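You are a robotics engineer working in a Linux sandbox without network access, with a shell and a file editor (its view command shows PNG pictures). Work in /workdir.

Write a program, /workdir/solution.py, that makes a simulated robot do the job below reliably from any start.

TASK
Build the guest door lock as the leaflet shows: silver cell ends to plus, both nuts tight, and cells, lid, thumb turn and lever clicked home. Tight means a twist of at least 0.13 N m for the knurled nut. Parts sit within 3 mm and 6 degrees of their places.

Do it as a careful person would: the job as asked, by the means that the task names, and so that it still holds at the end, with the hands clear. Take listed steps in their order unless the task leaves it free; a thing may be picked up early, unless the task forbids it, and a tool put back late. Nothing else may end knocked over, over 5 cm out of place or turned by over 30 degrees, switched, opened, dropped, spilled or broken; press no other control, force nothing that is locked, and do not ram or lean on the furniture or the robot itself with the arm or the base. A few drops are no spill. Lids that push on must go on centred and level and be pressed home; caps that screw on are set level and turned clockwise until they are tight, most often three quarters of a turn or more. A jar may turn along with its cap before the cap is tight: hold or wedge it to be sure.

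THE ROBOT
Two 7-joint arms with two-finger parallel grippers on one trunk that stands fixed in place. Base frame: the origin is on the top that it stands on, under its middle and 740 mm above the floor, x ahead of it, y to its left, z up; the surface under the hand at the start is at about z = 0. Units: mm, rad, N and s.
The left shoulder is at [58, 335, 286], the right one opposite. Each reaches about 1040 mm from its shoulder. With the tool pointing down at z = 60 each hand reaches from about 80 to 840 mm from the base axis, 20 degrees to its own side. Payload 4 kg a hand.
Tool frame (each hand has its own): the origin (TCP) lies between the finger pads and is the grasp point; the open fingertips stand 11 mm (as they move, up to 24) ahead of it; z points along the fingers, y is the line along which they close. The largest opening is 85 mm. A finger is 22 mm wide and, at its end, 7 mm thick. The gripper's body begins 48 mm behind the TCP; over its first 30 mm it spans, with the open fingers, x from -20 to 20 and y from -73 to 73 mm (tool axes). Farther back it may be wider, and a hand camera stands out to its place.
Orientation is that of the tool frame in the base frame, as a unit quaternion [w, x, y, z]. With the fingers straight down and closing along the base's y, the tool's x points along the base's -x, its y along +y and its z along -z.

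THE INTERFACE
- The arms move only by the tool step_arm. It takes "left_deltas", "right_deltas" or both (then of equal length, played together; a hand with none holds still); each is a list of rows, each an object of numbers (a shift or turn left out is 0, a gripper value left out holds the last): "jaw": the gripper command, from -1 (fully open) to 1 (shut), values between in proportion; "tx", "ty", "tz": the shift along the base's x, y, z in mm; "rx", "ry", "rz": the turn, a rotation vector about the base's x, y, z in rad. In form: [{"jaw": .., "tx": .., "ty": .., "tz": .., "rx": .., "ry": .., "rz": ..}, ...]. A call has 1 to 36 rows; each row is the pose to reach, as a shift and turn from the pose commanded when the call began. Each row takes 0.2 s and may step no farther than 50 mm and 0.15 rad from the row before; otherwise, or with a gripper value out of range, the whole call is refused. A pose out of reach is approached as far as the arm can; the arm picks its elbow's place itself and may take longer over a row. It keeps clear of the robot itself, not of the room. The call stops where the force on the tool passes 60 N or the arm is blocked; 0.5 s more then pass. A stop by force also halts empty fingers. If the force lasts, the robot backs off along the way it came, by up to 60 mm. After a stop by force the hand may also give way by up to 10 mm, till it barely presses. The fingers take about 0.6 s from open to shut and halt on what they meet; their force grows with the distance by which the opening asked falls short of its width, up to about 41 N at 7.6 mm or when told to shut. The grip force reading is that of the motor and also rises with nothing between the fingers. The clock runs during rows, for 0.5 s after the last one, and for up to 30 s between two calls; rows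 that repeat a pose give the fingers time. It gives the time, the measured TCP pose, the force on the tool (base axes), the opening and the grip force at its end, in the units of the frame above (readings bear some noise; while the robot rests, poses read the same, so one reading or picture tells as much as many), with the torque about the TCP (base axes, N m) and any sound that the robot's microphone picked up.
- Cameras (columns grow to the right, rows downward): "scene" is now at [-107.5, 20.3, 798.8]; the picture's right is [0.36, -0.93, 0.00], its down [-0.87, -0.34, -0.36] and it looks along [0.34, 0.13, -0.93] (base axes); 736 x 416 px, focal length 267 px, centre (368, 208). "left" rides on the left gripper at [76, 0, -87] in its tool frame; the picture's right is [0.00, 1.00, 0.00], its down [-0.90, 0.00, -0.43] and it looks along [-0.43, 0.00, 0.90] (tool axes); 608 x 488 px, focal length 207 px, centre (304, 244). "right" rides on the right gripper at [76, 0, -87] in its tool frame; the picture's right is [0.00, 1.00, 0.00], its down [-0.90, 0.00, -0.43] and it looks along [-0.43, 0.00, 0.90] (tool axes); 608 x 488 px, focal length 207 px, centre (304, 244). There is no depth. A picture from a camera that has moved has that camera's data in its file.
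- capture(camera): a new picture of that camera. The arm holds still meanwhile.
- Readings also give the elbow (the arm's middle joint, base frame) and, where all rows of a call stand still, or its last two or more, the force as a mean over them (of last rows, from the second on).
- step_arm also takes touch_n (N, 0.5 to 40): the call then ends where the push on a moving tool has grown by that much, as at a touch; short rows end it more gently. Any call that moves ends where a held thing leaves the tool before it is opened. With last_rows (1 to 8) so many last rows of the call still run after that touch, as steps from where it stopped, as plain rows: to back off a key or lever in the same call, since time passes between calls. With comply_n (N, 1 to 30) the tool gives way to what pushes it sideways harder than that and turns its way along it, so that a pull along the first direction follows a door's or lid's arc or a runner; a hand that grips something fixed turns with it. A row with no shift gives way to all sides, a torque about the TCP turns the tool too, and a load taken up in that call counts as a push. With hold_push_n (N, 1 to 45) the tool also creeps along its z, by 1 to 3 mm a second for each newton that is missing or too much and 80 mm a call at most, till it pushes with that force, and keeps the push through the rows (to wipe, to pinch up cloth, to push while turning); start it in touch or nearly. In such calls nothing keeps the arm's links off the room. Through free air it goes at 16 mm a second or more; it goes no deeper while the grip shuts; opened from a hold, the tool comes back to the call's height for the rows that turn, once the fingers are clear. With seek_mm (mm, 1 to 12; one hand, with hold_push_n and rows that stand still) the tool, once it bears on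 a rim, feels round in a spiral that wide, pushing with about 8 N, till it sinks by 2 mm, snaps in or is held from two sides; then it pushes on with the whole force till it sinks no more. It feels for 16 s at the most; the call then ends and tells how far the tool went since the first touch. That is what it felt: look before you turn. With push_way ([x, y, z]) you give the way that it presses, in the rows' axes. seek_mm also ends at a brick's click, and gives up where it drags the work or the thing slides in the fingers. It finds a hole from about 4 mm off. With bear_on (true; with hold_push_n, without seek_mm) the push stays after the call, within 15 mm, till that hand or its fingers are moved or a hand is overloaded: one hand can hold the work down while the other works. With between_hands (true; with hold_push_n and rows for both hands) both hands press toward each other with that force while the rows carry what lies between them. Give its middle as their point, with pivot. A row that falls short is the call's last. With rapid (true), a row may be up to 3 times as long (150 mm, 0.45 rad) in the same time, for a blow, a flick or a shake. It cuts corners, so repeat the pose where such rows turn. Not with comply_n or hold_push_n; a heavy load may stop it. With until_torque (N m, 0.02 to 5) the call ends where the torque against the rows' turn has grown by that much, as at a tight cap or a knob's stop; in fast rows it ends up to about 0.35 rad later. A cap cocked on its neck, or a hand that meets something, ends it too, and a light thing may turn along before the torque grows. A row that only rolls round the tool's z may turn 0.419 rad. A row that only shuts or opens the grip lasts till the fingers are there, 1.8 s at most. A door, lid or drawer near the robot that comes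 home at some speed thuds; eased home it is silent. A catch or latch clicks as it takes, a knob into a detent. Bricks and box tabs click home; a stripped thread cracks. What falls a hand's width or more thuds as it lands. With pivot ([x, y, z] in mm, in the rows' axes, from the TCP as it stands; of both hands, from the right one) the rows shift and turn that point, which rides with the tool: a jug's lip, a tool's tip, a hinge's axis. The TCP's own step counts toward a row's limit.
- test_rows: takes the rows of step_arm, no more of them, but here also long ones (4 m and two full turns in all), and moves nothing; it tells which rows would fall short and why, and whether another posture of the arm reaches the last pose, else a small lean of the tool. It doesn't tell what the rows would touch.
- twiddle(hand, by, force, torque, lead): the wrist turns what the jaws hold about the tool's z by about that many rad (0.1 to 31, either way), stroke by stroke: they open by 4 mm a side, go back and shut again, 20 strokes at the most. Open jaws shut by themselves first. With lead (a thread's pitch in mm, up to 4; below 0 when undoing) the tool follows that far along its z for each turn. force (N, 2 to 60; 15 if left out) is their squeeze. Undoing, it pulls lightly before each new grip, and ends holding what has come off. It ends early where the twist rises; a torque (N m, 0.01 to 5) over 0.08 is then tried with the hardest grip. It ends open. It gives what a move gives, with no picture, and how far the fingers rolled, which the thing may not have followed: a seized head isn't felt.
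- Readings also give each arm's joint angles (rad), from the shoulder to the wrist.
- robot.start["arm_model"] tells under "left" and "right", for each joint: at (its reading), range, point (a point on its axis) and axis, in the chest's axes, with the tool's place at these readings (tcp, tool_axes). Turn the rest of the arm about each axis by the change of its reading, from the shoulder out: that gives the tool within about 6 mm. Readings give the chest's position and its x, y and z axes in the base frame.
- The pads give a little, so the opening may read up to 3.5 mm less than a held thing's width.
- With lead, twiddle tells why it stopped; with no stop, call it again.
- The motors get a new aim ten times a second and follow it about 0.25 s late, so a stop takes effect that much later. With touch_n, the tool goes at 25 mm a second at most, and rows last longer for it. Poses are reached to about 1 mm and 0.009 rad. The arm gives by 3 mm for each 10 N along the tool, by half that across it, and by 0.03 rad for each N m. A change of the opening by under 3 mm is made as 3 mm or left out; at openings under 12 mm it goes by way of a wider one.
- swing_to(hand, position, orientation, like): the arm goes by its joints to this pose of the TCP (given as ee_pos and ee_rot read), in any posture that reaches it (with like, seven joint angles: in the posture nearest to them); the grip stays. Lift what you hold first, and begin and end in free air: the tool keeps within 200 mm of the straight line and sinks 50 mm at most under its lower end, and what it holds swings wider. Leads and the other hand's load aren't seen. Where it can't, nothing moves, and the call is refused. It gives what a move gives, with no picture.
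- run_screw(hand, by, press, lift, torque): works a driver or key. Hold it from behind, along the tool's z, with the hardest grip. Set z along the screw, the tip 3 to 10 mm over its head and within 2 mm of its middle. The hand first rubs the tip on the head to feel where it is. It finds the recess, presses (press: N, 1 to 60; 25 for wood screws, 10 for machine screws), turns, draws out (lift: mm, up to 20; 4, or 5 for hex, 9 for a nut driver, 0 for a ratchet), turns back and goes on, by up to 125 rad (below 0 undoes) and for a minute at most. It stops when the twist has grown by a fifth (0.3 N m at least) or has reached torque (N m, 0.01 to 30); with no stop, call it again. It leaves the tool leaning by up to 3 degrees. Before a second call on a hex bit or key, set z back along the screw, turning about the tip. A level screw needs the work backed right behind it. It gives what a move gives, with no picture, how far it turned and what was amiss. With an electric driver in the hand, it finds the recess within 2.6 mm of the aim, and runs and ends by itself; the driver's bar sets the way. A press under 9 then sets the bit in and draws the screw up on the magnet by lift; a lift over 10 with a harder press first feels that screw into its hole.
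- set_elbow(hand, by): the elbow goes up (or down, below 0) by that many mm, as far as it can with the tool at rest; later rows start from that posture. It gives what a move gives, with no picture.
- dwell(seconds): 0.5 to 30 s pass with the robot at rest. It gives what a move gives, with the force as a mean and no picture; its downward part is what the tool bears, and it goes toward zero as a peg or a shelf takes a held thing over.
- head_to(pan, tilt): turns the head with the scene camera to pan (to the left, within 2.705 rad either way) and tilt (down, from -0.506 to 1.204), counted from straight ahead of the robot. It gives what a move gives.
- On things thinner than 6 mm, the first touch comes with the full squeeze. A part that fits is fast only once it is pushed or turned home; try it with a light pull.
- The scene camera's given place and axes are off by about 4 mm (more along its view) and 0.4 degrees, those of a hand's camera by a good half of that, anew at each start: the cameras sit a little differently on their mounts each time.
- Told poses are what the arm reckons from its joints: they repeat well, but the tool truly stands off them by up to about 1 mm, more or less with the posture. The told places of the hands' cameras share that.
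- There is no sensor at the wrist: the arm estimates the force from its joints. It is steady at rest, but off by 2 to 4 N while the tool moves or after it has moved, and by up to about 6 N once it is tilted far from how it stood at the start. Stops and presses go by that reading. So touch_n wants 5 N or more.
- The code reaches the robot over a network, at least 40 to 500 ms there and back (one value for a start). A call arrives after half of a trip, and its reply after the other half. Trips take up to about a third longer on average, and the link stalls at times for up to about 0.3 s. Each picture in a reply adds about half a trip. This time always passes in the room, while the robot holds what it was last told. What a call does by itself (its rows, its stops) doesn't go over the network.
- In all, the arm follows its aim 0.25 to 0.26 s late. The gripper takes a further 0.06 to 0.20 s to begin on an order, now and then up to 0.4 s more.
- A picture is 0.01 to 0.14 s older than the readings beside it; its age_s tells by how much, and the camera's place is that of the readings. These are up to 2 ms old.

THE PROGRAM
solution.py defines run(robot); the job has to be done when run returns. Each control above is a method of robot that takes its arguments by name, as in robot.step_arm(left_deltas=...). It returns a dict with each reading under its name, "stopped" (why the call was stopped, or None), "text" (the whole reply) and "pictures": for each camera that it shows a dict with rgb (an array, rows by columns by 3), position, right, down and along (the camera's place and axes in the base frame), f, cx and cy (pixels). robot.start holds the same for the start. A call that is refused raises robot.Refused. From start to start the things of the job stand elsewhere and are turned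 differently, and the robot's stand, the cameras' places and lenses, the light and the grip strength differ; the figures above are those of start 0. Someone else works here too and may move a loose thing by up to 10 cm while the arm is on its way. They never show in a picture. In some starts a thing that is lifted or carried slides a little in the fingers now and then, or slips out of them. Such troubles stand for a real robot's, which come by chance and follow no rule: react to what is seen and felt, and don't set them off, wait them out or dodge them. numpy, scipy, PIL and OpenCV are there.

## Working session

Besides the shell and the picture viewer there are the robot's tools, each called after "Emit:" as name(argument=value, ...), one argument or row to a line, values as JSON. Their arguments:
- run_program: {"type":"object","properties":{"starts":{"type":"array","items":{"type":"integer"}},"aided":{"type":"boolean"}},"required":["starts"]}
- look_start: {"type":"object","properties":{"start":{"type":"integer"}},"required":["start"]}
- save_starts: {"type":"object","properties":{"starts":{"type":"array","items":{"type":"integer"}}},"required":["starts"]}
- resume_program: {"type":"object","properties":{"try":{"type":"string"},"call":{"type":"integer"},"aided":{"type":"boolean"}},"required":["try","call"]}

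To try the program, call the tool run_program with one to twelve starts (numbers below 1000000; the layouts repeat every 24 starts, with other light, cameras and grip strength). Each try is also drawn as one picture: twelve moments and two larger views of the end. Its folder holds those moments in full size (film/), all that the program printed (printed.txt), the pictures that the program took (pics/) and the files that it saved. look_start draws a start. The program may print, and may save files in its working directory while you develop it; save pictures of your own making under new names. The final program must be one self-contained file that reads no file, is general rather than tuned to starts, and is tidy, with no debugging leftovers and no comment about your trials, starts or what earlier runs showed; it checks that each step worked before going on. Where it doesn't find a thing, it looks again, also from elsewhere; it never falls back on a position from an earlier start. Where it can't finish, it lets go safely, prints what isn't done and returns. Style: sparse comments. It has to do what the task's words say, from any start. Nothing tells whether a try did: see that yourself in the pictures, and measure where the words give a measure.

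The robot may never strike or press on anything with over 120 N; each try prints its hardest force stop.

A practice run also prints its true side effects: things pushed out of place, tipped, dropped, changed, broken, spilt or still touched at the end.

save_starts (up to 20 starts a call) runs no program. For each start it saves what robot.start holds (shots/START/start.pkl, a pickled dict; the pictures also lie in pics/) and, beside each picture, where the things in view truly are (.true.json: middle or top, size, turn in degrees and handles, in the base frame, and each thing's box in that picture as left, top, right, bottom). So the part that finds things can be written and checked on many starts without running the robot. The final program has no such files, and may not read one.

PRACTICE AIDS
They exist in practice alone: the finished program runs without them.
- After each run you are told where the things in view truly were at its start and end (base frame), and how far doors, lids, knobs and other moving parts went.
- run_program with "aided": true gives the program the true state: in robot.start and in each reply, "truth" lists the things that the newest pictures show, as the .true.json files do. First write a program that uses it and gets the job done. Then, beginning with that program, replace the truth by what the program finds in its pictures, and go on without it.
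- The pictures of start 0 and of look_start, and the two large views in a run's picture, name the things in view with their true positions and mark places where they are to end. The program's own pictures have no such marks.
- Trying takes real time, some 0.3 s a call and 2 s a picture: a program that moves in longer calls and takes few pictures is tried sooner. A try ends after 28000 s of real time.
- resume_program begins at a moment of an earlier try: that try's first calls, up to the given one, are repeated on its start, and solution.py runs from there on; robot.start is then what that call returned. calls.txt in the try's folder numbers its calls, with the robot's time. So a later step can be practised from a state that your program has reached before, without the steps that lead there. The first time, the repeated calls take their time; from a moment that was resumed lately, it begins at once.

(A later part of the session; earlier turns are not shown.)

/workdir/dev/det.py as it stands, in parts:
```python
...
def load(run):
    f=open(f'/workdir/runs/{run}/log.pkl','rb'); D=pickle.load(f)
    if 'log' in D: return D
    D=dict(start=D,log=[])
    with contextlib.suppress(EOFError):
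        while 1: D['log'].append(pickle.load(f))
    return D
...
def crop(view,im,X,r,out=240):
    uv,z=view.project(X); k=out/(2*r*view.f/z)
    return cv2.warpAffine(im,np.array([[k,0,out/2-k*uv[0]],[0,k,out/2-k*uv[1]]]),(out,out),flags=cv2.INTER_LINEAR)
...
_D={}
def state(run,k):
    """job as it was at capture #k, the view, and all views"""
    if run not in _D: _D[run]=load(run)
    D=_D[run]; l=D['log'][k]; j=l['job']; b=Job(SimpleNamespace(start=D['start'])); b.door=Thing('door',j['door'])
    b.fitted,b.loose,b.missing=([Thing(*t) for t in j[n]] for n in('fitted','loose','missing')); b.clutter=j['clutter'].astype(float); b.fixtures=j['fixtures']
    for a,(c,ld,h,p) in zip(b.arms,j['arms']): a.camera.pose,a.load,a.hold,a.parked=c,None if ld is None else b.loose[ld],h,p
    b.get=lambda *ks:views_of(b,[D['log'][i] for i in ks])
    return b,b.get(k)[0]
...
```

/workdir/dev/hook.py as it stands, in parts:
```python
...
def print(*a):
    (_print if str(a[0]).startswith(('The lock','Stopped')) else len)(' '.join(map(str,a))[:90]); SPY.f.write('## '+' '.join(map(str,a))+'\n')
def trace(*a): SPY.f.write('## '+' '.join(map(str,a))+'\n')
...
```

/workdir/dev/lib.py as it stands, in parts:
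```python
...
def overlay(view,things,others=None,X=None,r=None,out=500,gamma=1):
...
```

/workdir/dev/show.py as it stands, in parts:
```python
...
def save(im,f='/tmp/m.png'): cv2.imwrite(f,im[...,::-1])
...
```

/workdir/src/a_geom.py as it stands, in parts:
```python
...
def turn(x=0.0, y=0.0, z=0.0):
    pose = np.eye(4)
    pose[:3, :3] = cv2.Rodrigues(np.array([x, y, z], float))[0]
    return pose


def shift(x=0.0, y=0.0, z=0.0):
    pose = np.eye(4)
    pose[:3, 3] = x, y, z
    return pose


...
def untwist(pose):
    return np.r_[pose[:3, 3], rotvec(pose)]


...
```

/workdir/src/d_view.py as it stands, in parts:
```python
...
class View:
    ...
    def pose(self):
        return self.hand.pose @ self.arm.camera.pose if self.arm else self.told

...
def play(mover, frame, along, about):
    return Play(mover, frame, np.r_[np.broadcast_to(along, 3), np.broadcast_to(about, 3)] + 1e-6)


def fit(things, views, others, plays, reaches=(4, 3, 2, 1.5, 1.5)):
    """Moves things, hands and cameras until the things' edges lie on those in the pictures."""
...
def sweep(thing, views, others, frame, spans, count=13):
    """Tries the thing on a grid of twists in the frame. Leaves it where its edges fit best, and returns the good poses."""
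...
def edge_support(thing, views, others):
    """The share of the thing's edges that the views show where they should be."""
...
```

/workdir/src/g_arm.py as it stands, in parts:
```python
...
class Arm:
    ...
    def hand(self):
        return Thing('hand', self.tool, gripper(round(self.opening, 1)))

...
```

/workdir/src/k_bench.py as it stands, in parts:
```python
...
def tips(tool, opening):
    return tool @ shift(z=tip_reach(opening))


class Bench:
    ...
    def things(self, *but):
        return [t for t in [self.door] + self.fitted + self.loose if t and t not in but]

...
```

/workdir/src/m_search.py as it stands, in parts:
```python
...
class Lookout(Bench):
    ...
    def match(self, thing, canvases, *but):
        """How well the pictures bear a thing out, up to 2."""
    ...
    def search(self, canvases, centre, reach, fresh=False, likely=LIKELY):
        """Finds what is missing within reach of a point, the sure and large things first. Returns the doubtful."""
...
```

View /tmp/m.png

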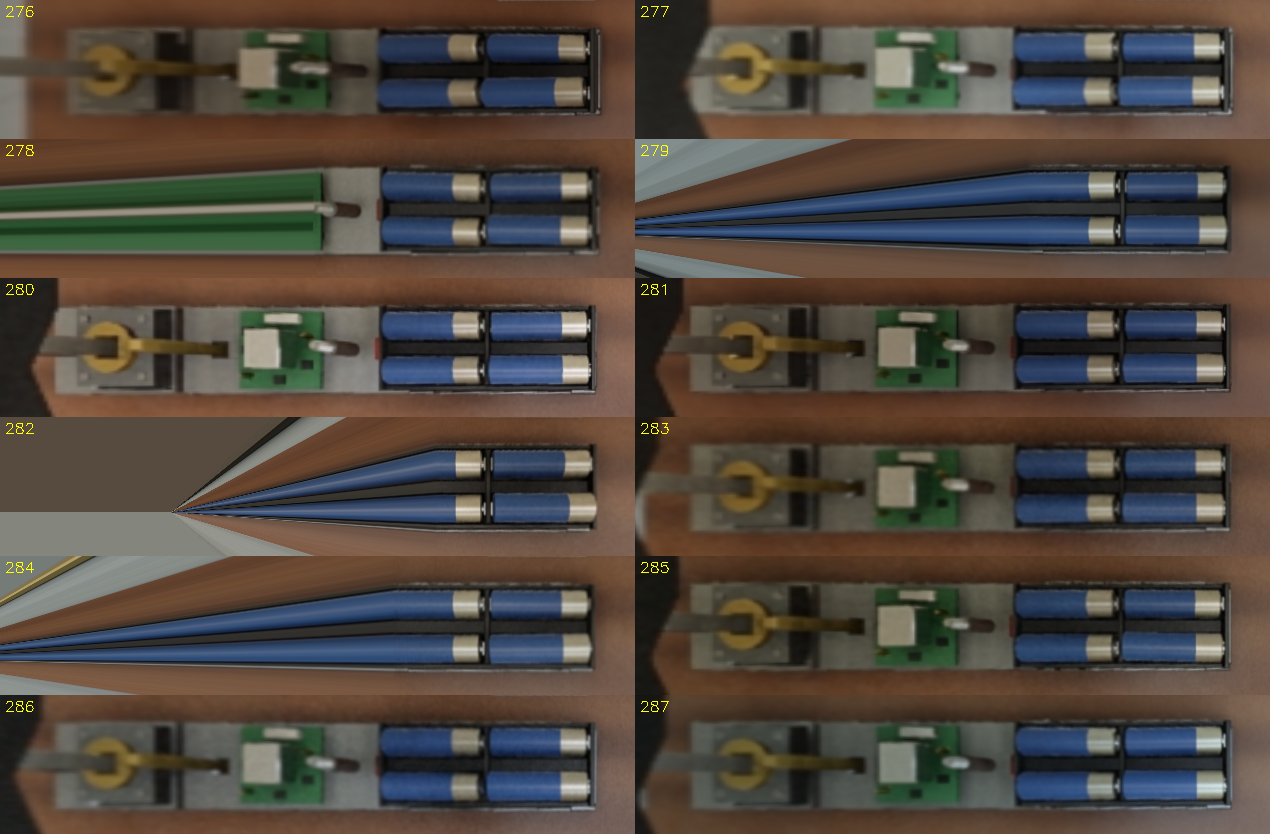

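```bash
cd /workdir; show(){ echo "=== $1 $2"; grep '^##' runs/034_start$1/trace.txt | grep -v joints | grep -B$3 -A$4 -m1 -F "$2" | cut -c1-190; }; show 277 "nut: the fingers missed" 5 18; show 278 "cover: the fingers met" 4 7; show 278 "thumb turn: the arm falls" 5 10; show 279 "cassette: the fingers missed" 5 14; show 281 "cell: the arm falls" 5 8; show 282 "holder: the fingers met" 4 7; show 283 "thumb turn: it does not sit" 5 22; show 287 "cassette: the fingers missed" 5 8
```

```text
=== 277 nut: the fingers missed
##   seated [ 0.24  0.35  0.98  0.28  0.09 -0.14] support 0.83 
## plan nut direct right 2.5 lean 0.00 0.00 31.6 [ 329.74 -320.01   27.02] [245.79 240.09 112.7 ] 
##   confirm nut 1.21 [0.75 0.46 0.01] [-0.79  1.53 -0.01 -0.  ] [1.21] 
##   at [ 0.16 -0.01  0.51  0.   -0.   -0.  ]
##   width 0.0 17.6
## nut: the fingers missed it
## look near [ 329.66 -321.73    6.61]
##   found nut [ 264.09 -309.32    6.67] up [ 0. -0.  1.] [0.82 0.62 0.  ] 
##   closer nut [ 264.48 -309.59    6.7 ] up [-0. -0.  1.] [0.89 0.58 0.  ] 
## plan nut direct left 5.1 lean 0.00 0.00 31.6 [ 262.49 -306.13   27.1 ] [247.78 236.62 112.7 ] 
##   confirm nut 1.06 [0.7  0.37 0.01] [ 0.19  1.02 -0.    0.  ] [1.07] 
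##   at [-0.25  0.27  0.3   0.    0.    0.  ]
##   in hand [ 0.3  -0.01  0.7   0.02 -0.05 -0.  ] [0.49, 0.59] 
##   heights [5.9 5.9] [-0.35  0.07] [-0.5  0.7  1.4]
##   nut True the twist at the wrist rose to the torque asked for 38.047999999999995
## plan nut detour left 6.7 lean 0.26 0.26 31.6 [ 149.14 -270.34   27.86] [ 243.08 -232.5    28.58] 
##   confirm nut 1.18 [0.72 0.46 0.  ] [-1.74  0.84 -0.02  0.  ] [1.19] 
##   at [-0.53  0.33  0.4   0.   -0.   -0.01]
## nut: it slipped out
## look near [ 193.55 -256.17   47.61]
##   found nut [ 219.38 -197.3     8.44] up [ 1. -0. -0.] [0.77 0.42 0.  ] 
##   closer nut [ 219.56 -197.24    8.16] up [ 1.  0. -0.] [0.74 0.39 0.02] 
## plan nut detour left 12.6 lean 0.26 0.79 31.6 [ 218.11 -198.08   28.56] [ 350.02 -229.98   27.28] 
##   confirm nut 1.21 [0.78 0.39 0.01] [-0.   -0.18 -0.55  0.  ] [1.14] 
=== 278 cover: the fingers met
##   click 30 -0.4 ['heard: snap']
## plan cover direct right 3.0 lean 0.26 0.26 70 [ 199.13 -643.8    24.99] [ 245.42 -233.69   85.65] 
##   confirm cover 1.78 [0.96 0.82 0.01] [ 0.35 -0.69  0.36 -0.  ] [1.78] 
##   at [  4.87  -0.17 -18.     0.01  -0.     0.  ]
## cover: the fingers met something
## look near [ 202.05 -645.21   12.88]
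##   found cover [ 117.64 -601.1    13.07] up [ 0. -0.  1.] [0.96 0.83 0.01] 
##   closer cover [ 117.38 -601.01   13.01] up [ 0. -0.  1.] [0.94 0.8  0.01] 
## plan cover direct right 3.7 lean 0.26 0.26 70 [ 114.64 -600.41   25.48] [ 245.42 -233.69   85.65] 
##   confirm cover 1.76 [0.96 0.82 0.01] [ 0.04 -0.16 -0.26 -0.  ] [1.76] 
##   at [-0.01 -0.34 -0.29  0.   -0.   -0.  ]
##   in hand [-0.71  0.01  0.05 -0.08 -0.33  0.05] [0.67, 0.67] 
=== 278 thumb turn: the arm falls
## plan thumb turn direct right 3.6 lean 0.26 0.26 48 [  77.91 -526.26   30.23] [ 249.92 -242.19  116.89] 
##   confirm thumb turn 1.48 [0.89 0.59 0.  ] [-0.51 -1.08 -0.   -0.07] [1.44] 
##   at [-0.55  0.03 -0.02 -0.    0.01  0.  ]
##   in hand [ -0.53  -0.01   3.96   0.01 -32.25  -0.01] [0.29, 0.59] 
##   in hand [-0.23 -0.01  0.09 -0.05 -0.04  0.1 ] [0.39, 0.44] 
## thumb turn: the arm falls short
## look near [ 406.77 -332.5    11.  ]
##   found thumb turn [ 420.88 -333.28   11.  ] up [ 0. -0.  1.] [0.84 0.55 0.  ] 
##   closer thumb turn [ 420.92 -333.29   10.56] up [ 0. -0.  1.] [0.89 0.62 0.  ] 
## plan thumb turn direct right 2.2 lean 0.26 0.26 26.2 [ 421.17 -328.47   31.56] [ 245.43 -237.38  118.16] 
##   confirm thumb turn 1.59 [0.94 0.66 0.01] [-0.66  0.28  0.04 -0.01] [1.6] 
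##   at [ 0.03 -0.35  0.09 -0.    0.    0.  ]
##   in hand [-0.41  0.08  0.32 -0.01  0.03  0.06] [0.48, 0.6] 
##   heights [1.54 1.54] [0.22 0.52] [-0.5 -1.1  0.7]
##   seated [-0.57  0.3  -0.13  0.02 -1.06  0.02] support 0.57 
##   click 30 0.7 ['heard: snap']
=== 279 cassette: the fingers missed
## missing [] weak []
## plan cassette direct left 1.7 lean 0.00 0.00 54 [467.54 403.36  27.91] [294.54  51.32  92.31] 
##   confirm cassette 1.38 [0.83 0.55 0.  ] [ 0.28 -0.24 -0.06  0.02] [1.38] 
##   at [ 0.14  0.17 -0.56 -0.    0.   -0.01]
##   width 0.0 40
## cassette: the fingers missed it
## look near [467.76 403.65   6.89]
##   found cassette [505.44 366.88   7.08] up [ 0. -0.  1.] [0.78 0.69 0.05] 
##   closer cassette [505.66 366.74   6.57] up [ 0. -0.  1.] [0.78 0.65 0.04] 
## plan cassette direct left 1.6 lean 0.00 0.00 54 [505.66 366.74  27.53] [294.54  51.32  92.31] 
##   confirm cassette 1.35 [0.82 0.55 0.02] [ 0.17 -0.07 -0.05  0.01] [1.35] 
##   at [ 0.5   0.16  0.38 -0.   -0.    0.  ]
## cassette: it slipped out
## look near [369.11  99.22  97.43]
##   found cassette [401.54 114.23  15.07] up [-0.47  0.    0.88] [0.68 0.64 0.08] 
##   closer cassette [401.55 114.01  14.85] up [-0.44  0.01  0.9 ] [0.65 0.58 0.1 ] 
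## plan cassette direct left 3.7 lean 0.46 0.00 54 [410.76 113.32  33.65] [294.54  51.32  92.31] 
##   confirm cassette 1.13 [0.67 0.66 0.2 ] [-0.02  0.2   0.03 -0.01] [1.07, -0.05] 
##   at [ 0.27 -0.04  0.05 -0.   -0.    0.  ]
##   in hand [-0.32 -0.1   0.23 -0.12 -0.04 -0.05] [0.54, 0.59] 
=== 281 cell: the arm falls
## plan cell direct left 6.3 lean 0.00 0.00 28 [369.07  78.78  30.08] [ 284.19 -284.01  106.55] 
##   confirm cell 1.55 [0.92 0.67 0.04] [ 0.52  0.19 -0.06 -0.  ] [1.55] 
##   at [0.05 0.15 0.92 0.   0.   0.  ]
##   in hand [-0.92 -0.08  4.18  0.03 14.11  0.1 ] [0.45, 0.73] 
##   in hand [-0.33  0.11  0.3  -0.03  0.04  0.06] [0.65, 0.65] 
## cell: the arm falls short
## look near [ 452.51 -105.44    6.86]
##   found cell [ 452.51 -106.49    6.81] up [-0. -0.  1.] [0.94 0.75 0.04] 
##   closer cell [ 452.67 -106.63    6.92] up [ 0. -0.  1.] [0.95 0.71 0.05] 
## plan cell direct left 1.9 lean 0.00 0.00 28 [ 452.67 -106.63   28.53] [ 284.19 -270.01  105.05] 
##   confirm cell 1.5 [0.9  0.68 0.08] [ 0.2  -0.05 -0.06 -0.  ] [1.5] 
##   at [-0.23  0.22  0.37  0.01 -0.   -0.  ]
##   in hand [-0.51  0.01  0.18 -0.   -0.16 -0.01] [0.71, 0.71] 
##   cell [ 0.23 -0.06  8.54]
=== 282 holder: the fingers met
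##   seated [ 0.44 -0.06  0.07  0.57  0.03 -1.41] support 0.56 
## plan holder direct left 2.3 lean 0.00 0.00 58 [363.71 130.08  26.96] [ 294.65 -242.55   91.54] 
##   confirm holder 1.46 [0.8  0.66 0.  ] [ 0.11  0.3  -0.11 -0.  ] [1.46] 
##   at [-0.48  1.12 -5.56 -0.    0.   -0.  ]
## holder: the fingers met something
## look near [363.93 127.69   6.44]
##   found holder [404.97  88.48   6.65] up [-0.  0.  1.] [0.88 0.56 0.01] 
##   closer holder [404.84  89.61   6.3 ] up [0. 0. 1.] [0.89 0.58 0.01] 
## plan holder direct left 3.4 lean 0.00 0.00 58 [404.22  92.03  26.71] [ 294.65 -242.55   91.54] 
##   confirm holder 1.49 [0.87 0.63 0.  ] [-0.19 -0.22  0.   -0.  ] [1.48] 
##   at [0.06 0.2  0.51 0.   0.   0.  ]
##   in hand [-0.42 -0.01  0.14 -0.05 -0.09 -0.19] [0.5, 0.53] 
=== 283 thumb turn: it does not sit
##   heights [ 1.12 -0.28] [-0.55  1.12] [-0.8  2.8  0.6]
## plan thumb turn direct right 0.8 lean 0.00 0.00 26.2 [ 307.61 -545.84   32.4 ] [295.13 -92.15 118.49] 
##   confirm thumb turn 1.43 [0.88 0.56 0.  ] [-0.64  0.95  0.01 -0.02] [1.43] 
##   at [-0.08  0.16  0.81  0.    0.    0.  ]
##   in hand [-0.33 -0.24 -0.15 -0.01 -0.02 -0.12] [0.24, 0.33] 
## thumb turn: it does not sit in the fingers as it should
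## look near [457.5  -92.49  11.  ]
##   found thumb turn [457.6  -92.8   10.98] up [-0. -0.  1.] [0.81 0.49 0.  ] 
##   closer thumb turn [457.34 -92.75  10.61] up [-0. -0.  1.] [0.88 0.52 0.  ] 
## plan thumb turn direct right 1.4 lean 0.00 0.00 26.2 [457.34 -92.75  32.25] [295.13 -92.15 118.49] 
##   confirm thumb turn 1.39 [0.85 0.54 0.  ] [-0.18 -0.13 -0.05  0.  ] [1.38] 
##   at [-0.54 -0.43 -0.6  -0.    0.    0.  ]
##   in hand [ 0.07  0.13 -0.13  0.05 -0.02  0.06] [0.24, 0.38] 
## thumb turn: it does not sit in the fingers as it should
## look near [457.5 -92.5  11. ]
##   found thumb turn [457.04 -92.31  11.02] up [-0. -0.  1.] [0.85 0.49 0.  ] 
##   closer thumb turn [456.98 -92.2   10.77] up [ 0. -0.  1.] [0.88 0.51 0.  ] 
## plan thumb turn direct left 1.5 lean 0.00 0.00 26.2 [456.98 -92.2   32.41] [295.13 -92.15 118.49] 
##   confirm thumb turn 1.37 [0.82 0.55 0.  ] [-0.43 -0.46 -0.07  0.02] [1.39] 
##   at [-0.34  0.13  1.04 -0.   -0.   -0.  ]
##   in hand [ 0.43  0.06 -0.24  0.04 -0.04  0.01] [0.32, 0.38] 
##   heights [2.63 2.63] [ 0.21 -0.96] [0.3 0.5 1.2]
##   seated [ 0.72 -0.2   0.37  0.24 -0.84  0.06] support 0.44 
##   click 30 0.8 ['heard: snap']
## plan lever handover right 6.7 lean 0.03 0.26 26.5 [ 567.55 -544.83   27.08] [318.55 -48.13 141.5 ] 
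##   confirm lever 1.41 [0.92 0.5  0.02] [ 0.03 -0.46 -0.3   0.  ] [1.21] 
##   at [ 0.15 -0.1  -0.28  0.    0.   -0.  ]
##   in hand [ 0.16  0.06 -0.13  0.2  -0.03 -0.22] [0.52, 0.62] 
=== 287 cassette: the fingers missed
## missing [] weak []
## plan cassette direct left 1.7 lean 0.00 0.00 54 [470.   105.2   27.48] [295.68  51.14  92.65] 
##   confirm cassette 1.51 [0.8  0.72 0.01] [ 1.08  0.04  0.   -0.  ] [1.53] 
##   at [-0.14  0.56  0.78 -0.    0.    0.  ]
##   width 0.0 40
## cassette: the fingers missed it
## look near [470.94 105.74   6.53]
##   found cassette [550.69 159.     7.18] up [ 0. -0.  1.] [0.77 0.63 0.  ] 
##   closer cassette [551.06 159.62   6.8 ] up [ 0. -0.  1.] [0.77 0.63 0.01] 
## plan cassette direct left 1.9 lean 0.00 0.00 54 [551.06 159.62  27.76] [295.68  51.14  92.65] 
##   confirm cassette 1.41 [0.76 0.67 0.03] [ 0.07  0.13 -0.    0.01] [1.41] 
##   at [-0.4   0.07 -0.65 -0.01 -0.   -0.  ]
##   in hand [ 0.17  0.04 -0.29 -0.08 -0.26  0.23] [0.62, 0.62] 
##   heights [ 2.39 -1.31] [-0.54 -0.12] [1. 0. 1.]
```

```bash
cd /workdir; python3 - <<'EOF'
import re,glob,collections,numpy as np
H=collections.defaultdict(list); S=collections.defaultdict(list); C=collections.defaultdict(list); T=collections.defaultdict(list)
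for f in sorted(glob.glob('runs/02[4-9]_start*/trace.txt')+glob.glob('runs/034_start*/trace.txt')):
    kind=None; run=f.split('/')[1]
    for l in open(f):
        if not l.startswith('##'): continue
        m=re.match(r'## plan (thumb turn|\w+)',l)
        if m: kind=m.group(1)
        m=re.search(r'in hand \[(.*?)\] \[([\d.]+), ([\d.]+)\]',l)
        if m:
            n,fa=float(m.group(2)),float(m.group(3)); H[kind].append((fa if fa>1.25*n+.08 else n,n,fa,run))
        m=re.search(r'seated .* support ([\d.]+)',l)
        if m: S[kind].append((float(m.group(1)),run))
        m=re.search(r'confirm (thumb turn|\w+) ([-\d.]+)',l)
        if m: C[m.group(1)].append((float(m.group(2)),run))
        m=re.search(r'seen by taker ([\d.]+)',l)
        if m: T[kind].append((float(m.group(1)),run))
for name,A in (('hand',H),('seated',S),('confirm',C),('taker',T)):
    print(name)
    for k,v in A.items():
        v=sorted(v); print('  %-10s n=%3d med %.2f'%(k,len(v),v[len(v)//2][0]),[(round(x[0],2),x[-1][-3:]) for x in v[:6]])
EOF
```

```text
hand
  cassette   n= 48 med 0.59 [(0.41, '280'), (0.47, '272'), (0.48, 't13'), (0.49, '274'), (0.49, 't17'), (0.49, '278')]
  board      n= 50 med 0.59 [(0.29, 't44'), (0.43, 't44'), (0.47, 't22'), (0.47, '272'), (0.48, 't42'), (0.49, 't17')]
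  spindle    n= 47 med 0.59 [(0.38, 't21'), (0.39, '277'), (0.4, '283'), (0.43, 't43'), (0.45, '265'), (0.46, '282')]
  tailpiece  n= 47 med 0.69 [(0.35, '274'), (0.54, 't17'), (0.54, 't41'), (0.56, 't21'), (0.6, 't22'), (0.62, 't42')]
  holder     n= 59 med 0.51 [(0.22, '246'), (0.29, 't17'), (0.32, 't42'), (0.37, 't41'), (0.37, '243'), (0.37, 't22')]
  cell       n=206 med 0.64 [(0.41, 't22'), (0.46, 't41'), (0.47, '246'), (0.49, 't17'), (0.49, '284'), (0.51, 't13')]
  cover      n= 56 med 0.67 [(0.34, '268'), (0.45, 't17'), (0.46, 't41'), (0.49, '277'), (0.5, 't47'), (0.52, 't42')]
  nut        n=101 med 0.60 [(0.36, 't13'), (0.36, 't17'), (0.36, 't42'), (0.37, 't41'), (0.38, 't44'), (0.38, 't22')]
  lid        n= 45 med 0.66 [(0.46, '283'), (0.47, '274'), (0.5, 't46'), (0.52, 't17'), (0.56, 't13'), (0.56, 't41')]
  thumb turn n= 54 med 0.42 [(0.24, '283'), (0.24, '283'), (0.3, '277'), (0.3, '274'), (0.3, '286'), (0.3, 't41')]
  lever      n=100 med 0.64 [(0.1, '264'), (0.4, '280'), (0.41, '267'), (0.46, 't42'), (0.46, 't16'), (0.46, 't13')]
seated
  cassette   n= 48 med 0.67 [(0.5, '265'), (0.55, 't46'), (0.56, '268'), (0.56, '279'), (0.58, 't42'), (0.58, '280')]
  board      n= 48 med 0.78 [(0.19, '272'), (0.57, 't46'), (0.66, '278'), (0.69, 't17'), (0.69, 't42'), (0.7, 't22')]
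  spindle    n= 47 med 0.53 [(0.42, '268'), (0.45, 't21'), (0.45, 't42'), (0.45, 't44'), (0.45, '272'), (0.46, '264')]
  tailpiece  n= 47 med 0.58 [(0.45, 't15'), (0.45, '275'), (0.48, 't42'), (0.48, 't45'), (0.51, '281'), (0.53, '274')]
  holder     n= 56 med 0.57 [(0.41, 't22'), (0.42, 't46'), (0.44, '273'), (0.46, 't42'), (0.46, '280'), (0.46, '283')]
  cell       n=204 med 0.77 [(0.62, 't21'), (0.63, 't22'), (0.63, 't22'), (0.63, 't23'), (0.64, '243'), (0.65, 't42')]
  cover      n= 54 med 0.87 [(0.66, '278'), (0.75, '268'), (0.76, 't16'), (0.78, 't17'), (0.78, 't47'), (0.8, '243')]
  thumb turn n= 30 med 0.59 [(0.35, 't17'), (0.41, '275'), (0.42, 't41'), (0.42, 't46'), (0.44, '283'), (0.48, 't23')]
  lever      n= 44 med 0.69 [(0.26, 't18'), (0.3, 't16'), (0.36, 't20'), (0.36, 't21'), (0.38, 't23'), (0.39, 't15')]
  lid        n= 12 med 0.56 [(0.42, 't42'), (0.46, '270'), (0.51, '276'), (0.51, '284'), (0.53, '273'), (0.55, 't36')]
  nut        n=  3 med 0.14 [(0.02, '265'), (0.14, 't37'), (0.18, 't37')]
confirm
  cassette   n= 63 med 1.39 [(0.91, 't16'), (1.12, 't37'), (1.13, 't42'), (1.13, '279'), (1.16, 't17'), (1.19, 't41')]
  board      n= 51 med 1.51 [(1.12, '272'), (1.34, 't17'), (1.38, 't22'), (1.39, 't42'), (1.42, 't44'), (1.43, '278')]
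  block      n= 94 med 1.58 [(1.37, 't17'), (1.42, 't14'), (1.42, '280'), (1.43, 't38'), (1.43, '278'), (1.43, '280')]
  holder     n= 69 med 1.52 [(0.99, '269'), (1.16, 't17'), (1.25, 't22'), (1.26, '273'), (1.3, 't41'), (1.32, '242')]
  cell       n=253 med 1.41 [(0.99, 't23'), (1.01, 't21'), (1.16, 't42'), (1.16, '272'), (1.16, '273'), (1.18, 't22')]
  cover      n= 57 med 1.76 [(1.54, '268'), (1.57, 't47'), (1.59, 't17'), (1.6, '277'), (1.65, 't41'), (1.66, 't37')]
  nut        n=193 med 1.20 [(-0.2, '264'), (-0.18, '264'), (-0.15, '264'), (0.12, '245'), (0.13, '245'), (0.18, '244')]
  lid        n= 46 med 1.77 [(1.39, 't46'), (1.5, 't20'), (1.56, 't36'), (1.61, '276'), (1.62, 't42'), (1.63, 't17')]
  thumb turn n= 52 med 1.54 [(1.29, 't17'), (1.33, 't41'), (1.36, 't22'), (1.36, '277'), (1.37, '283'), (1.38, '275')]
  lever      n= 69 med 1.49 [(0.65, '267'), (0.7, 't16'), (0.7, 't16'), (1.02, 't22'), (1.22, 't17'), (1.25, 't17')]
taker
  lever      n= 45 med 0.72 [(0.56, 't13'), (0.58, 't17'), (0.59, 't19'), (0.6, 't22'), (0.6, 't21'), (0.6, 't18')]
  cover      n=  1 med 0.81 [(0.81, '268')]
```

```bash
cd /workdir/dev; export OMP_NUM_THREADS=1; ./p <<'EOF'
from det import *
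import det
R=[]
for run in ('034_start283','034_start277'):
    D=load(run); det._D[run]=D; L=D['log']
    ks=[k for k,l in enumerate(L) if l['tag']=='thumb turn' and l.get('job') and any(a[1] is not None for a in l['job']['arms'])]
    for k in ks:
        b,v=state(run,k); arm=v.arm; part=arm.load
        fit([b.door],[v],b.things(b.door),[play(v.hand,v.hand.pose,1.0,0.002)])
        part.pose=v.hand.pose@arm.hold; first=part.pose
        row=[crop(v,v.rgb.clip(0,255).astype(np.uint8),part.middle,36,300),overlay(v,[part],b.things(part),part.middle,36,300)]
        frame=tips(v.hand.pose,arm.opening)@shift(z=-5); frame=frame@turn(y=np.arctan2(-frame[2,0],-frame[2,2]))
        fit([part],[v],b.things(part),[play(part,frame,(0.9,0.4,0.6),(0.01,0.006,0.01))]); s0=edge_support(part,[v],b.things(part))
        row.append(overlay(v,[part],b.things(part),part.middle,36,300)); found=[]
        for pitch in np.linspace(-.48,.48,7):
            part.pose=frame@turn(y=pitch)@inv(frame)@first
            p=sweep(part,[v],b.things(part),frame,(0,0,10,0,.08,0),11)[0]; part.pose=p
            fit([part],[v],b.things(part),[play(part,frame,(0.9,0.4,0.6),(0.01,0.03,0.01))]); found.append((edge_support(part,[v],b.things(part)),part.pose))
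        s1,part.pose=max(found,key=lambda p:p[0]); print(run,k,round(s0,2),round(s1,2),untwist(inv(frame)@part.pose@inv(first)@frame)*[1,1,1,57,57,57])
        row.append(overlay(v,[part],b.things(part),part.middle,36,300)); R.append(row)
from PIL import Image
Image.fromarray(np.vstack([np.hstack(r) for r in R]).astype(np.uint8)).save('/tmp/m.png')
EOF
```

```text
034_start283 64 0.24 0.33 [-0.06 -0.2  -0.06  0.   -4.18 -0.1 ]
034_start283 70 0.24 0.38 [-0.04  0.19 -8.    0.11 18.6   0.12]
034_start283 76 0.32 0.38 [ 0.68  0.06 -9.84 -0.01  4.3   0.01]
034_start277 82 0.3 0.37 [-0.1  -0.37 -0.16 -0.16 -2.14 -0.14]
```

View /tmp/m.png

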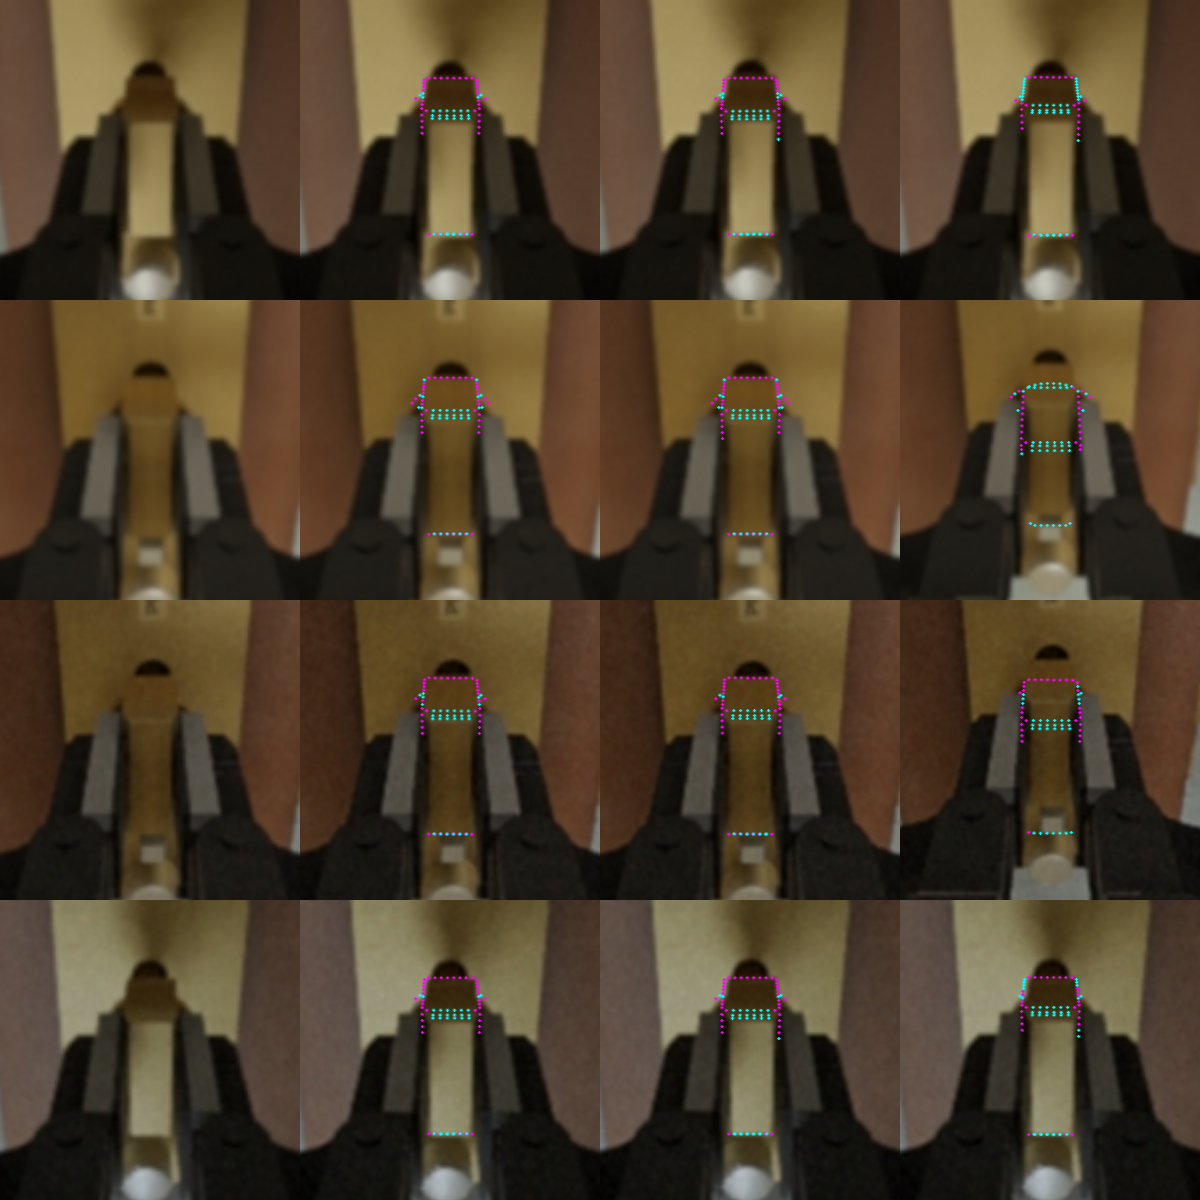

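```bash
cd /workdir; python3 - <<'EOF'
import re,glob,collections,numpy as np
for f in sorted(glob.glob('runs/02[4-9]_start*/trace.txt')+glob.glob('runs/034_start*/trace.txt')):
    kind=None; run=f.split('/')[1]; Ls=[l for l in open(f) if l.startswith('##') and 'joints' not in l]
    for i,l in enumerate(Ls):
        m=re.match(r'## plan (thumb turn|\w+)',l)
        if m: kind=m.group(1)
        m=re.search(r'in hand \[(.*?)\] \[([\d.]+), ([\d.]+)\]',l)
        if m:
            n,fa=float(m.group(2)),float(m.group(3))
            if fa>1.25*n+.03: print(run[-12:],kind,n,fa,'ACC' if fa>1.25*n+.08 else '   ',np.array(m.group(1).split(),float)[[0,2,4]].round(1),'|',Ls[i+1][3:90].strip())
EOF
```

```text
024_start13 lever 0.46 0.65     [ 0.5  1.9 -6. ] | in hand [ 0.14 -0.02 -0.2  -0.02 -0.18  0.03] [0.66, 0.66]
024_start14 thumb turn 0.39 0.57 ACC [  0.3   4.5 -23. ] | in hand [-0.12 -0.01  0.01  0.17 -0.01 -0.32] [0.35, 0.36]
024_start14 lever 0.42 0.67 ACC [ 3.3 -0.2 -6.8] | in hand [ 0.06 -0.01 -0.02 -0.06  0.01  0.03] [0.68, 0.68]
024_start15 lever 0.44 0.67 ACC [ 1.9  1.9 -9.9] | in hand [ 0.39 -0.05  0.7  -0.03  0.01  0.09] [0.71, 0.71]
024_start16 lever 0.5 0.67     [ 0.  -1.5  0.2] | heights [-2.42 -3.72] [2.06 0.8 ] [ 2.2  0.1 -3.5]
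024_start17 lever 0.41 0.61 ACC [ 2.   1.5 -6.1] | in hand [-0.02  0.04  0.02 -0.01  0.11 -0.04] [0.59, 0.59]
024_start19 lever 0.45 0.67 ACC [ 3.2 -0.4 -7.5] | in hand [ 0.08 -0.01  0.01 -0.02  0.01 -0.  ] [0.63, 0.63]
024_start20 lever 0.38 0.61 ACC [ 4.8 -1.7 -9.6] | in hand [ 0.02 -0.31  0.26 -0.05  0.06  0.26] [0.61, 0.61]
024_start21 spindle 0.38 0.52     [-0.2 -0.  -0.1] | heights [0.2 0.2] [-0.01  0.47] [-0.3 -0.1 -0.3]
024_start22 lever 0.46 0.67 ACC [ 3.5 -0.5 -8.2] | in hand [ 0.17  0.    0.13 -0.   -0.09  0.02] [0.65, 0.65]
024_start23 lever 0.36 0.64 ACC [ 4.5 -2.4 -1.1] | seen by taker 0.6909494412392847 [-0.15 -4.06 -2.   -0.   -0.01  0.01]
025_start36 thumb turn 0.37 0.58 ACC [  0.6   0.1 -16.4] | in hand [ 0.01  0.04  0.26  0.01 -0.06  0.01] [0.55, 0.63]
025_start39 thumb turn 0.38 0.52     [ 0.3 -0.1 -0. ] | heights [2.15 2.15] [0.47 0.76] [0.9 0.8 0.8]
025_start40 thumb turn 0.42 0.59     [-0.2 -0.2 -0. ] | heights [2.11 2.01] [0.24 0.97] [-2.1 -0.8 -0.5]
025_start41 tailpiece 0.54 0.75     [0.2 0.1 0. ] | heights [0.15 0.05] [0.52 0.59] [-0.3 -0.7  0.9]
025_start41 thumb turn 0.3 0.44     [-0.1 -0.1 -0. ] | heights [2.22 2.22] [-0.06  0.33] [-0.7 -1.2  1.5]
025_start43 spindle 0.43 0.59     [-0.1  0.2 -0.3] | heights [0.75 0.75] [-0.34  0.4 ] [-2.9  1.6  0.9]
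025_start44 board 0.18 0.43 ACC [ 0.3  1.9 -9.6] | in hand [ 0.34 -0.04 -0.2   0.06  0.04  0.04] [0.29, 0.43]
025_start44 board 0.29 0.43     [ 0.3 -0.2  0. ] | board: the arm falls short
025_start44 thumb turn 0.43 0.58     [ 0.4  0.3 -0. ] | heights [1.94 1.94] [0.36 1.05] [-1.2  1.7  0.8]
028_start241 nut 0.08 0.52 ACC [ -0.7   9.8 -27.6] | in hand [ -0.23  -0.02 -10.39  -0.    20.64  -0.  ] [0.45, 0.68] TRUE[-0.2  0.2  0.2]
028_start241 nut 0.45 0.68 ACC [ -0.2 -10.4  20.6] | in hand [-0.18  0.21 -0.33 -0.04  0.04  0.02] [0.44, 0.51] TRUE[-0.2  0.3  0.4] yaw-8
028_start246 holder 0.22 0.34     [-0.   0.7  0.6] | holder: it does not sit in the fingers as it should
029_start264 lever 0.1 0.2     [  2.   10.4 -32.8] | lever: it does not sit in the fingers as it should
029_start267 thumb turn 0.39 0.53     [ 0.1  0.  -0. ] | heights [1.75 1.75] [-0.27  1.14] [0.3 2.2 0.8]
029_start267 lever 0.41 0.58     [-0.3  0.6 -0.1] | seen by taker 0.7291488986825059 [-7.47  0.87 -3.45 -0.    0.01 -0.08]
029_start268 cover 0.34 0.46     [ 0.1 -0.1  0.2] | seen by taker 0.8106597009417968 [-5.15 -0.66 -1.59  0.    0.   -0.  ]
029_start268 nut 0.34 0.56 ACC [ 0.2 -2.4 -3.5] | in hand [ 0.21  0.02 -0.3  -0.    0.03  0.  ] [0.61, 0.61]
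029_start268 thumb turn 0.28 0.54 ACC [-0.   3.9 -9.2] | in hand [ 0.07  0.05  0.07  0.01  0.01 -0.  ] [0.45, 0.48]
029_start269 holder 0.22 0.39 ACC [ -1.5  -9.6 -27.7] | holder: it has slid too far in the fingers
029_start270 holder 0.24 0.52 ACC [ -0.9  -4.4 -10.5] | holder: it has slid too far in the fingers
029_start271 board 0.29 0.63 ACC [-0.6  4.2  0. ] | in hand [-0.2  -0.06  0.26  0.06 -0.01  0.14] [0.63, 0.63]
029_start271 cover 0.31 0.61 ACC [-0.1  1.5  2.3] | heights [ 0.35 -1.45] [-0.05  4.19] [ 1.9  0.1 -2.5]
029_start274 lid 0.47 0.63     [-0.1  2.1 -0.5] | heights [1.25 1.25] [ 0.65 -0.27] [2.7 0.9 0.3]
029_start274 lever 0.4 0.66 ACC [ 2.1  5.6 -0.8] | in hand [ 0.15  0.04 -0.19 -0.01 -0.1  -0.02] [0.65, 0.65]
034_start277 lever 0.51 0.67     [-0.2  0.5  0. ] | seen by taker 0.6718060722638622 [-7.64 -1.75 -2.92 -0.02 -0.01 -0.07]
034_start278 thumb turn 0.29 0.59 ACC [ -0.5   4.  -32.2] | in hand [-0.23 -0.01  0.09 -0.05 -0.04  0.1 ] [0.39, 0.44]
034_start279 cover 0.45 0.75 ACC [0.1 5.5 1.7] | in hand [ 0.02 -0.07  0.06 -0.05 -0.04  0.03] [0.77, 0.77]
034_start280 lever 0.4 0.57     [0.7 0.8 0.3] | seen by taker 0.7785159400397605 [-4.85 -0.22 -2.68 -0.01  0.01 -0.04]
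034_start281 cell 0.45 0.73 ACC [-0.9  4.2 14.1] | in hand [-0.33  0.11  0.3  -0.03  0.04  0.06] [0.65, 0.65]
034_start281 lever 0.38 0.72 ACC [ 1.1  5.2 -2.1] | in hand [ 0.11 -0.01 -0.08 -0.    0.1   0.  ] [0.72, 0.72]
034_start282 thumb turn 0.42 0.58     [-0.2 -0.3 -0. ] | heights [2.  0.8] [-0.15  0.91] [ 1.1 -1.5 -1.5]
034_start283 spindle 0.4 0.54     [ 0.   0.2 -0.2] | heights [0.27 0.27] [-0.    0.39] [-0.5  0.7  2.2]
034_start283 thumb turn 0.24 0.33     [-0.3 -0.2 -0. ] | thumb turn: it does not sit in the fingers as it should
034_start283 thumb turn 0.24 0.38     [ 0.1 -0.1 -0. ] | thumb turn: it does not sit in the fingers as it should
034_start284 thumb turn 0.39 0.62 ACC [-0.4  0.1 -8.5] | in hand [-0.15  0.    0.36  0.01  0.02 -0.02] [0.6, 0.6]
034_start287 thumb turn 0.37 0.5     [ 0.5  0.1 -0. ] | heights [ 1.01 -0.19] [-0.16  0.4 ] [ 0.5 -1.7 -2. ]
```

```bash
cd /workdir; for r in runs/025_start* runs/029_start* runs/034_start*; do grep '^##' $r/trace.txt | grep -v joints | awk '/plan lever/{f=1} f' | grep -E 'seated|click|again|lever:' | tr '\n' ' ' | sed -E "s/ +/ /g; s/##//g" | cut -c1-150; echo; done
```

```text
 seated [-0.56 1.05 -4.19 -3.66 0.11 -0.17] support 0.79  click 30 1.5 ['heard: snap'] 


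 seated [-0.4 0.92 -4.04 -3.73 0.55 -0.31] support 0.73  click 30 2.0 ['heard: snap'] 

 seated [-0.03 1. -4.08 -3.78 -0.25 -0.66] support 0.76  click 30 1.8 ['heard: snap'] 

 seated [-0.52 0.91 -4.11 -3.49 0.16 -0.25] support 0.76  click 30 2.3 ['heard: snap'] 

 seated [-0.39 0.24 -3.39 -5.43 0.48 -0.32] support 0.61  click 30 2.5 ['heard: snap'] 

 seated [-0.76 1.78 -3.48 -3.87 -0.19 0.05] support 0.64  click 30 1.7 ['heard: snap'] 

 seated [-0.89 1.12 -3.91 -3.7 0.65 -0.13] support 0.69  click 30 2.1 ['heard: snap'] 

 seated [-0.4 1.05 -4.04 -3.95 -0.05 -0.24] support 0.72  click 30 2.2 ['heard: snap'] 

 seated [-0.23 1.27 -2.72 -3.8 -0.95 0.01] support 0.68  click 30 2.0 ['heard: snap'] 

 seated [-0.33 0.58 -3.18 -4.34 -0.23 -0.34] support 0.59  click 30 1.6 ['heard: snap'] 

 seated [-0. 1.37 -2.9 -4.07 -0.5 -0.05] support 0.51  click 30 1.8 ['heard: snap'] 

 lever: it does not sit in the fingers as it should  seated [ 0.42 1.17 -2.76 -3.91 -0.7 -0.38] support 0.68  click 30 1.9 ['heard: snap'] 

 seated [-0.06 1.28 -3.02 -4.2 -0.54 -0.14] support 0.64  click 30 2.2 ['heard: snap'] 

 seated [-0.09 1.05 -4.12 -3.66 0.35 -0.58] support 0.75  click 30 1.3 ['heard: snap'] 

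 seated [-0.18 0.94 -4.07 -3.7 0.81 -0.69] support 0.78  click 30 1.9 ['heard: snap'] 

 seated [-0.34 0.89 -3.77 -3.26 0.17 -0.34] support 0.70  click 30 2.2 ['heard: snap'] 

 seated [-0.38 1.07 -4.17 -3.9 0.76 -0.28] support 0.72  click 30 2.0 ['heard: snap'] 

 seated [-0.44 1.06 -4.04 -3.52 0.78 -0.22] support 0.76  click 30 1.6 ['heard: snap'] 




 seated [-0.27 1.11 -3.81 -3.8 0.62 -0.21] support 0.63  click 30 2.1 ['heard: snap'] 

 seated [-0.07 0.99 -3.81 -3.69 0.24 -0.51] support 0.73  click 30 2.1 ['heard: snap'] 

 seated [-0.35 1.21 -4.07 -3.85 0.2 -0.17] support 0.71  click 30 1.6 ['heard: snap'] 

 seated [-1.09 0.8 -3.7 -4.58 0.62 -0.2 ] support 0.51  click 30 2.7 ['heard: snap'] 

 seated [-0.49 1.02 -4. -3.7 0.64 -0.34] support 0.69  click 30 2.0 ['heard: snap'] 

 seated [-0.54 0.94 -4.14 -3.72 0.3 -0.31] support 0.72  click 30 2.0 ['heard: snap'] 

 seated [-0.09 1.62 -2.71 -3.71 -0.34 -0.08] support 0.70  click 30 1.4 ['heard: snap'] 

 seated [-0.4 0.49 -3.45 -5.36 0.3 -0.3 ] support 0.79  click 30 1.8 ['heard: snap'] 

 seated [-0.21 1.5 -3.01 -3.99 -0.41 0.02] support 0.72  click 30 1.9 ['heard: snap'] 

 seated [-0.56 1.1 -4.02 -3.81 -0.09 -0.34] support 0.72  click 30 2.0 ['heard: snap'] 

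 seated [-0.3 1.17 -4.21 -3.36 0.66 -0.28] support 0.69  click 30 1.5 ['heard: snap'] 

 seated [-0.65 1.61 -3.14 -3.71 -0.5 -0.03] support 0.74  click 30 0.9 ['heard: snap'] 

 seated [-0.74 1.25 -3.98 -3.75 0.28 -0.16] support 0.76  click 30 1.7 ['heard: snap'] 

 seated [-0.46 1.36 -3.42 -3.93 -0.61 0.12] support 0.66  click 30 1.5 ['heard: snap'] 
```

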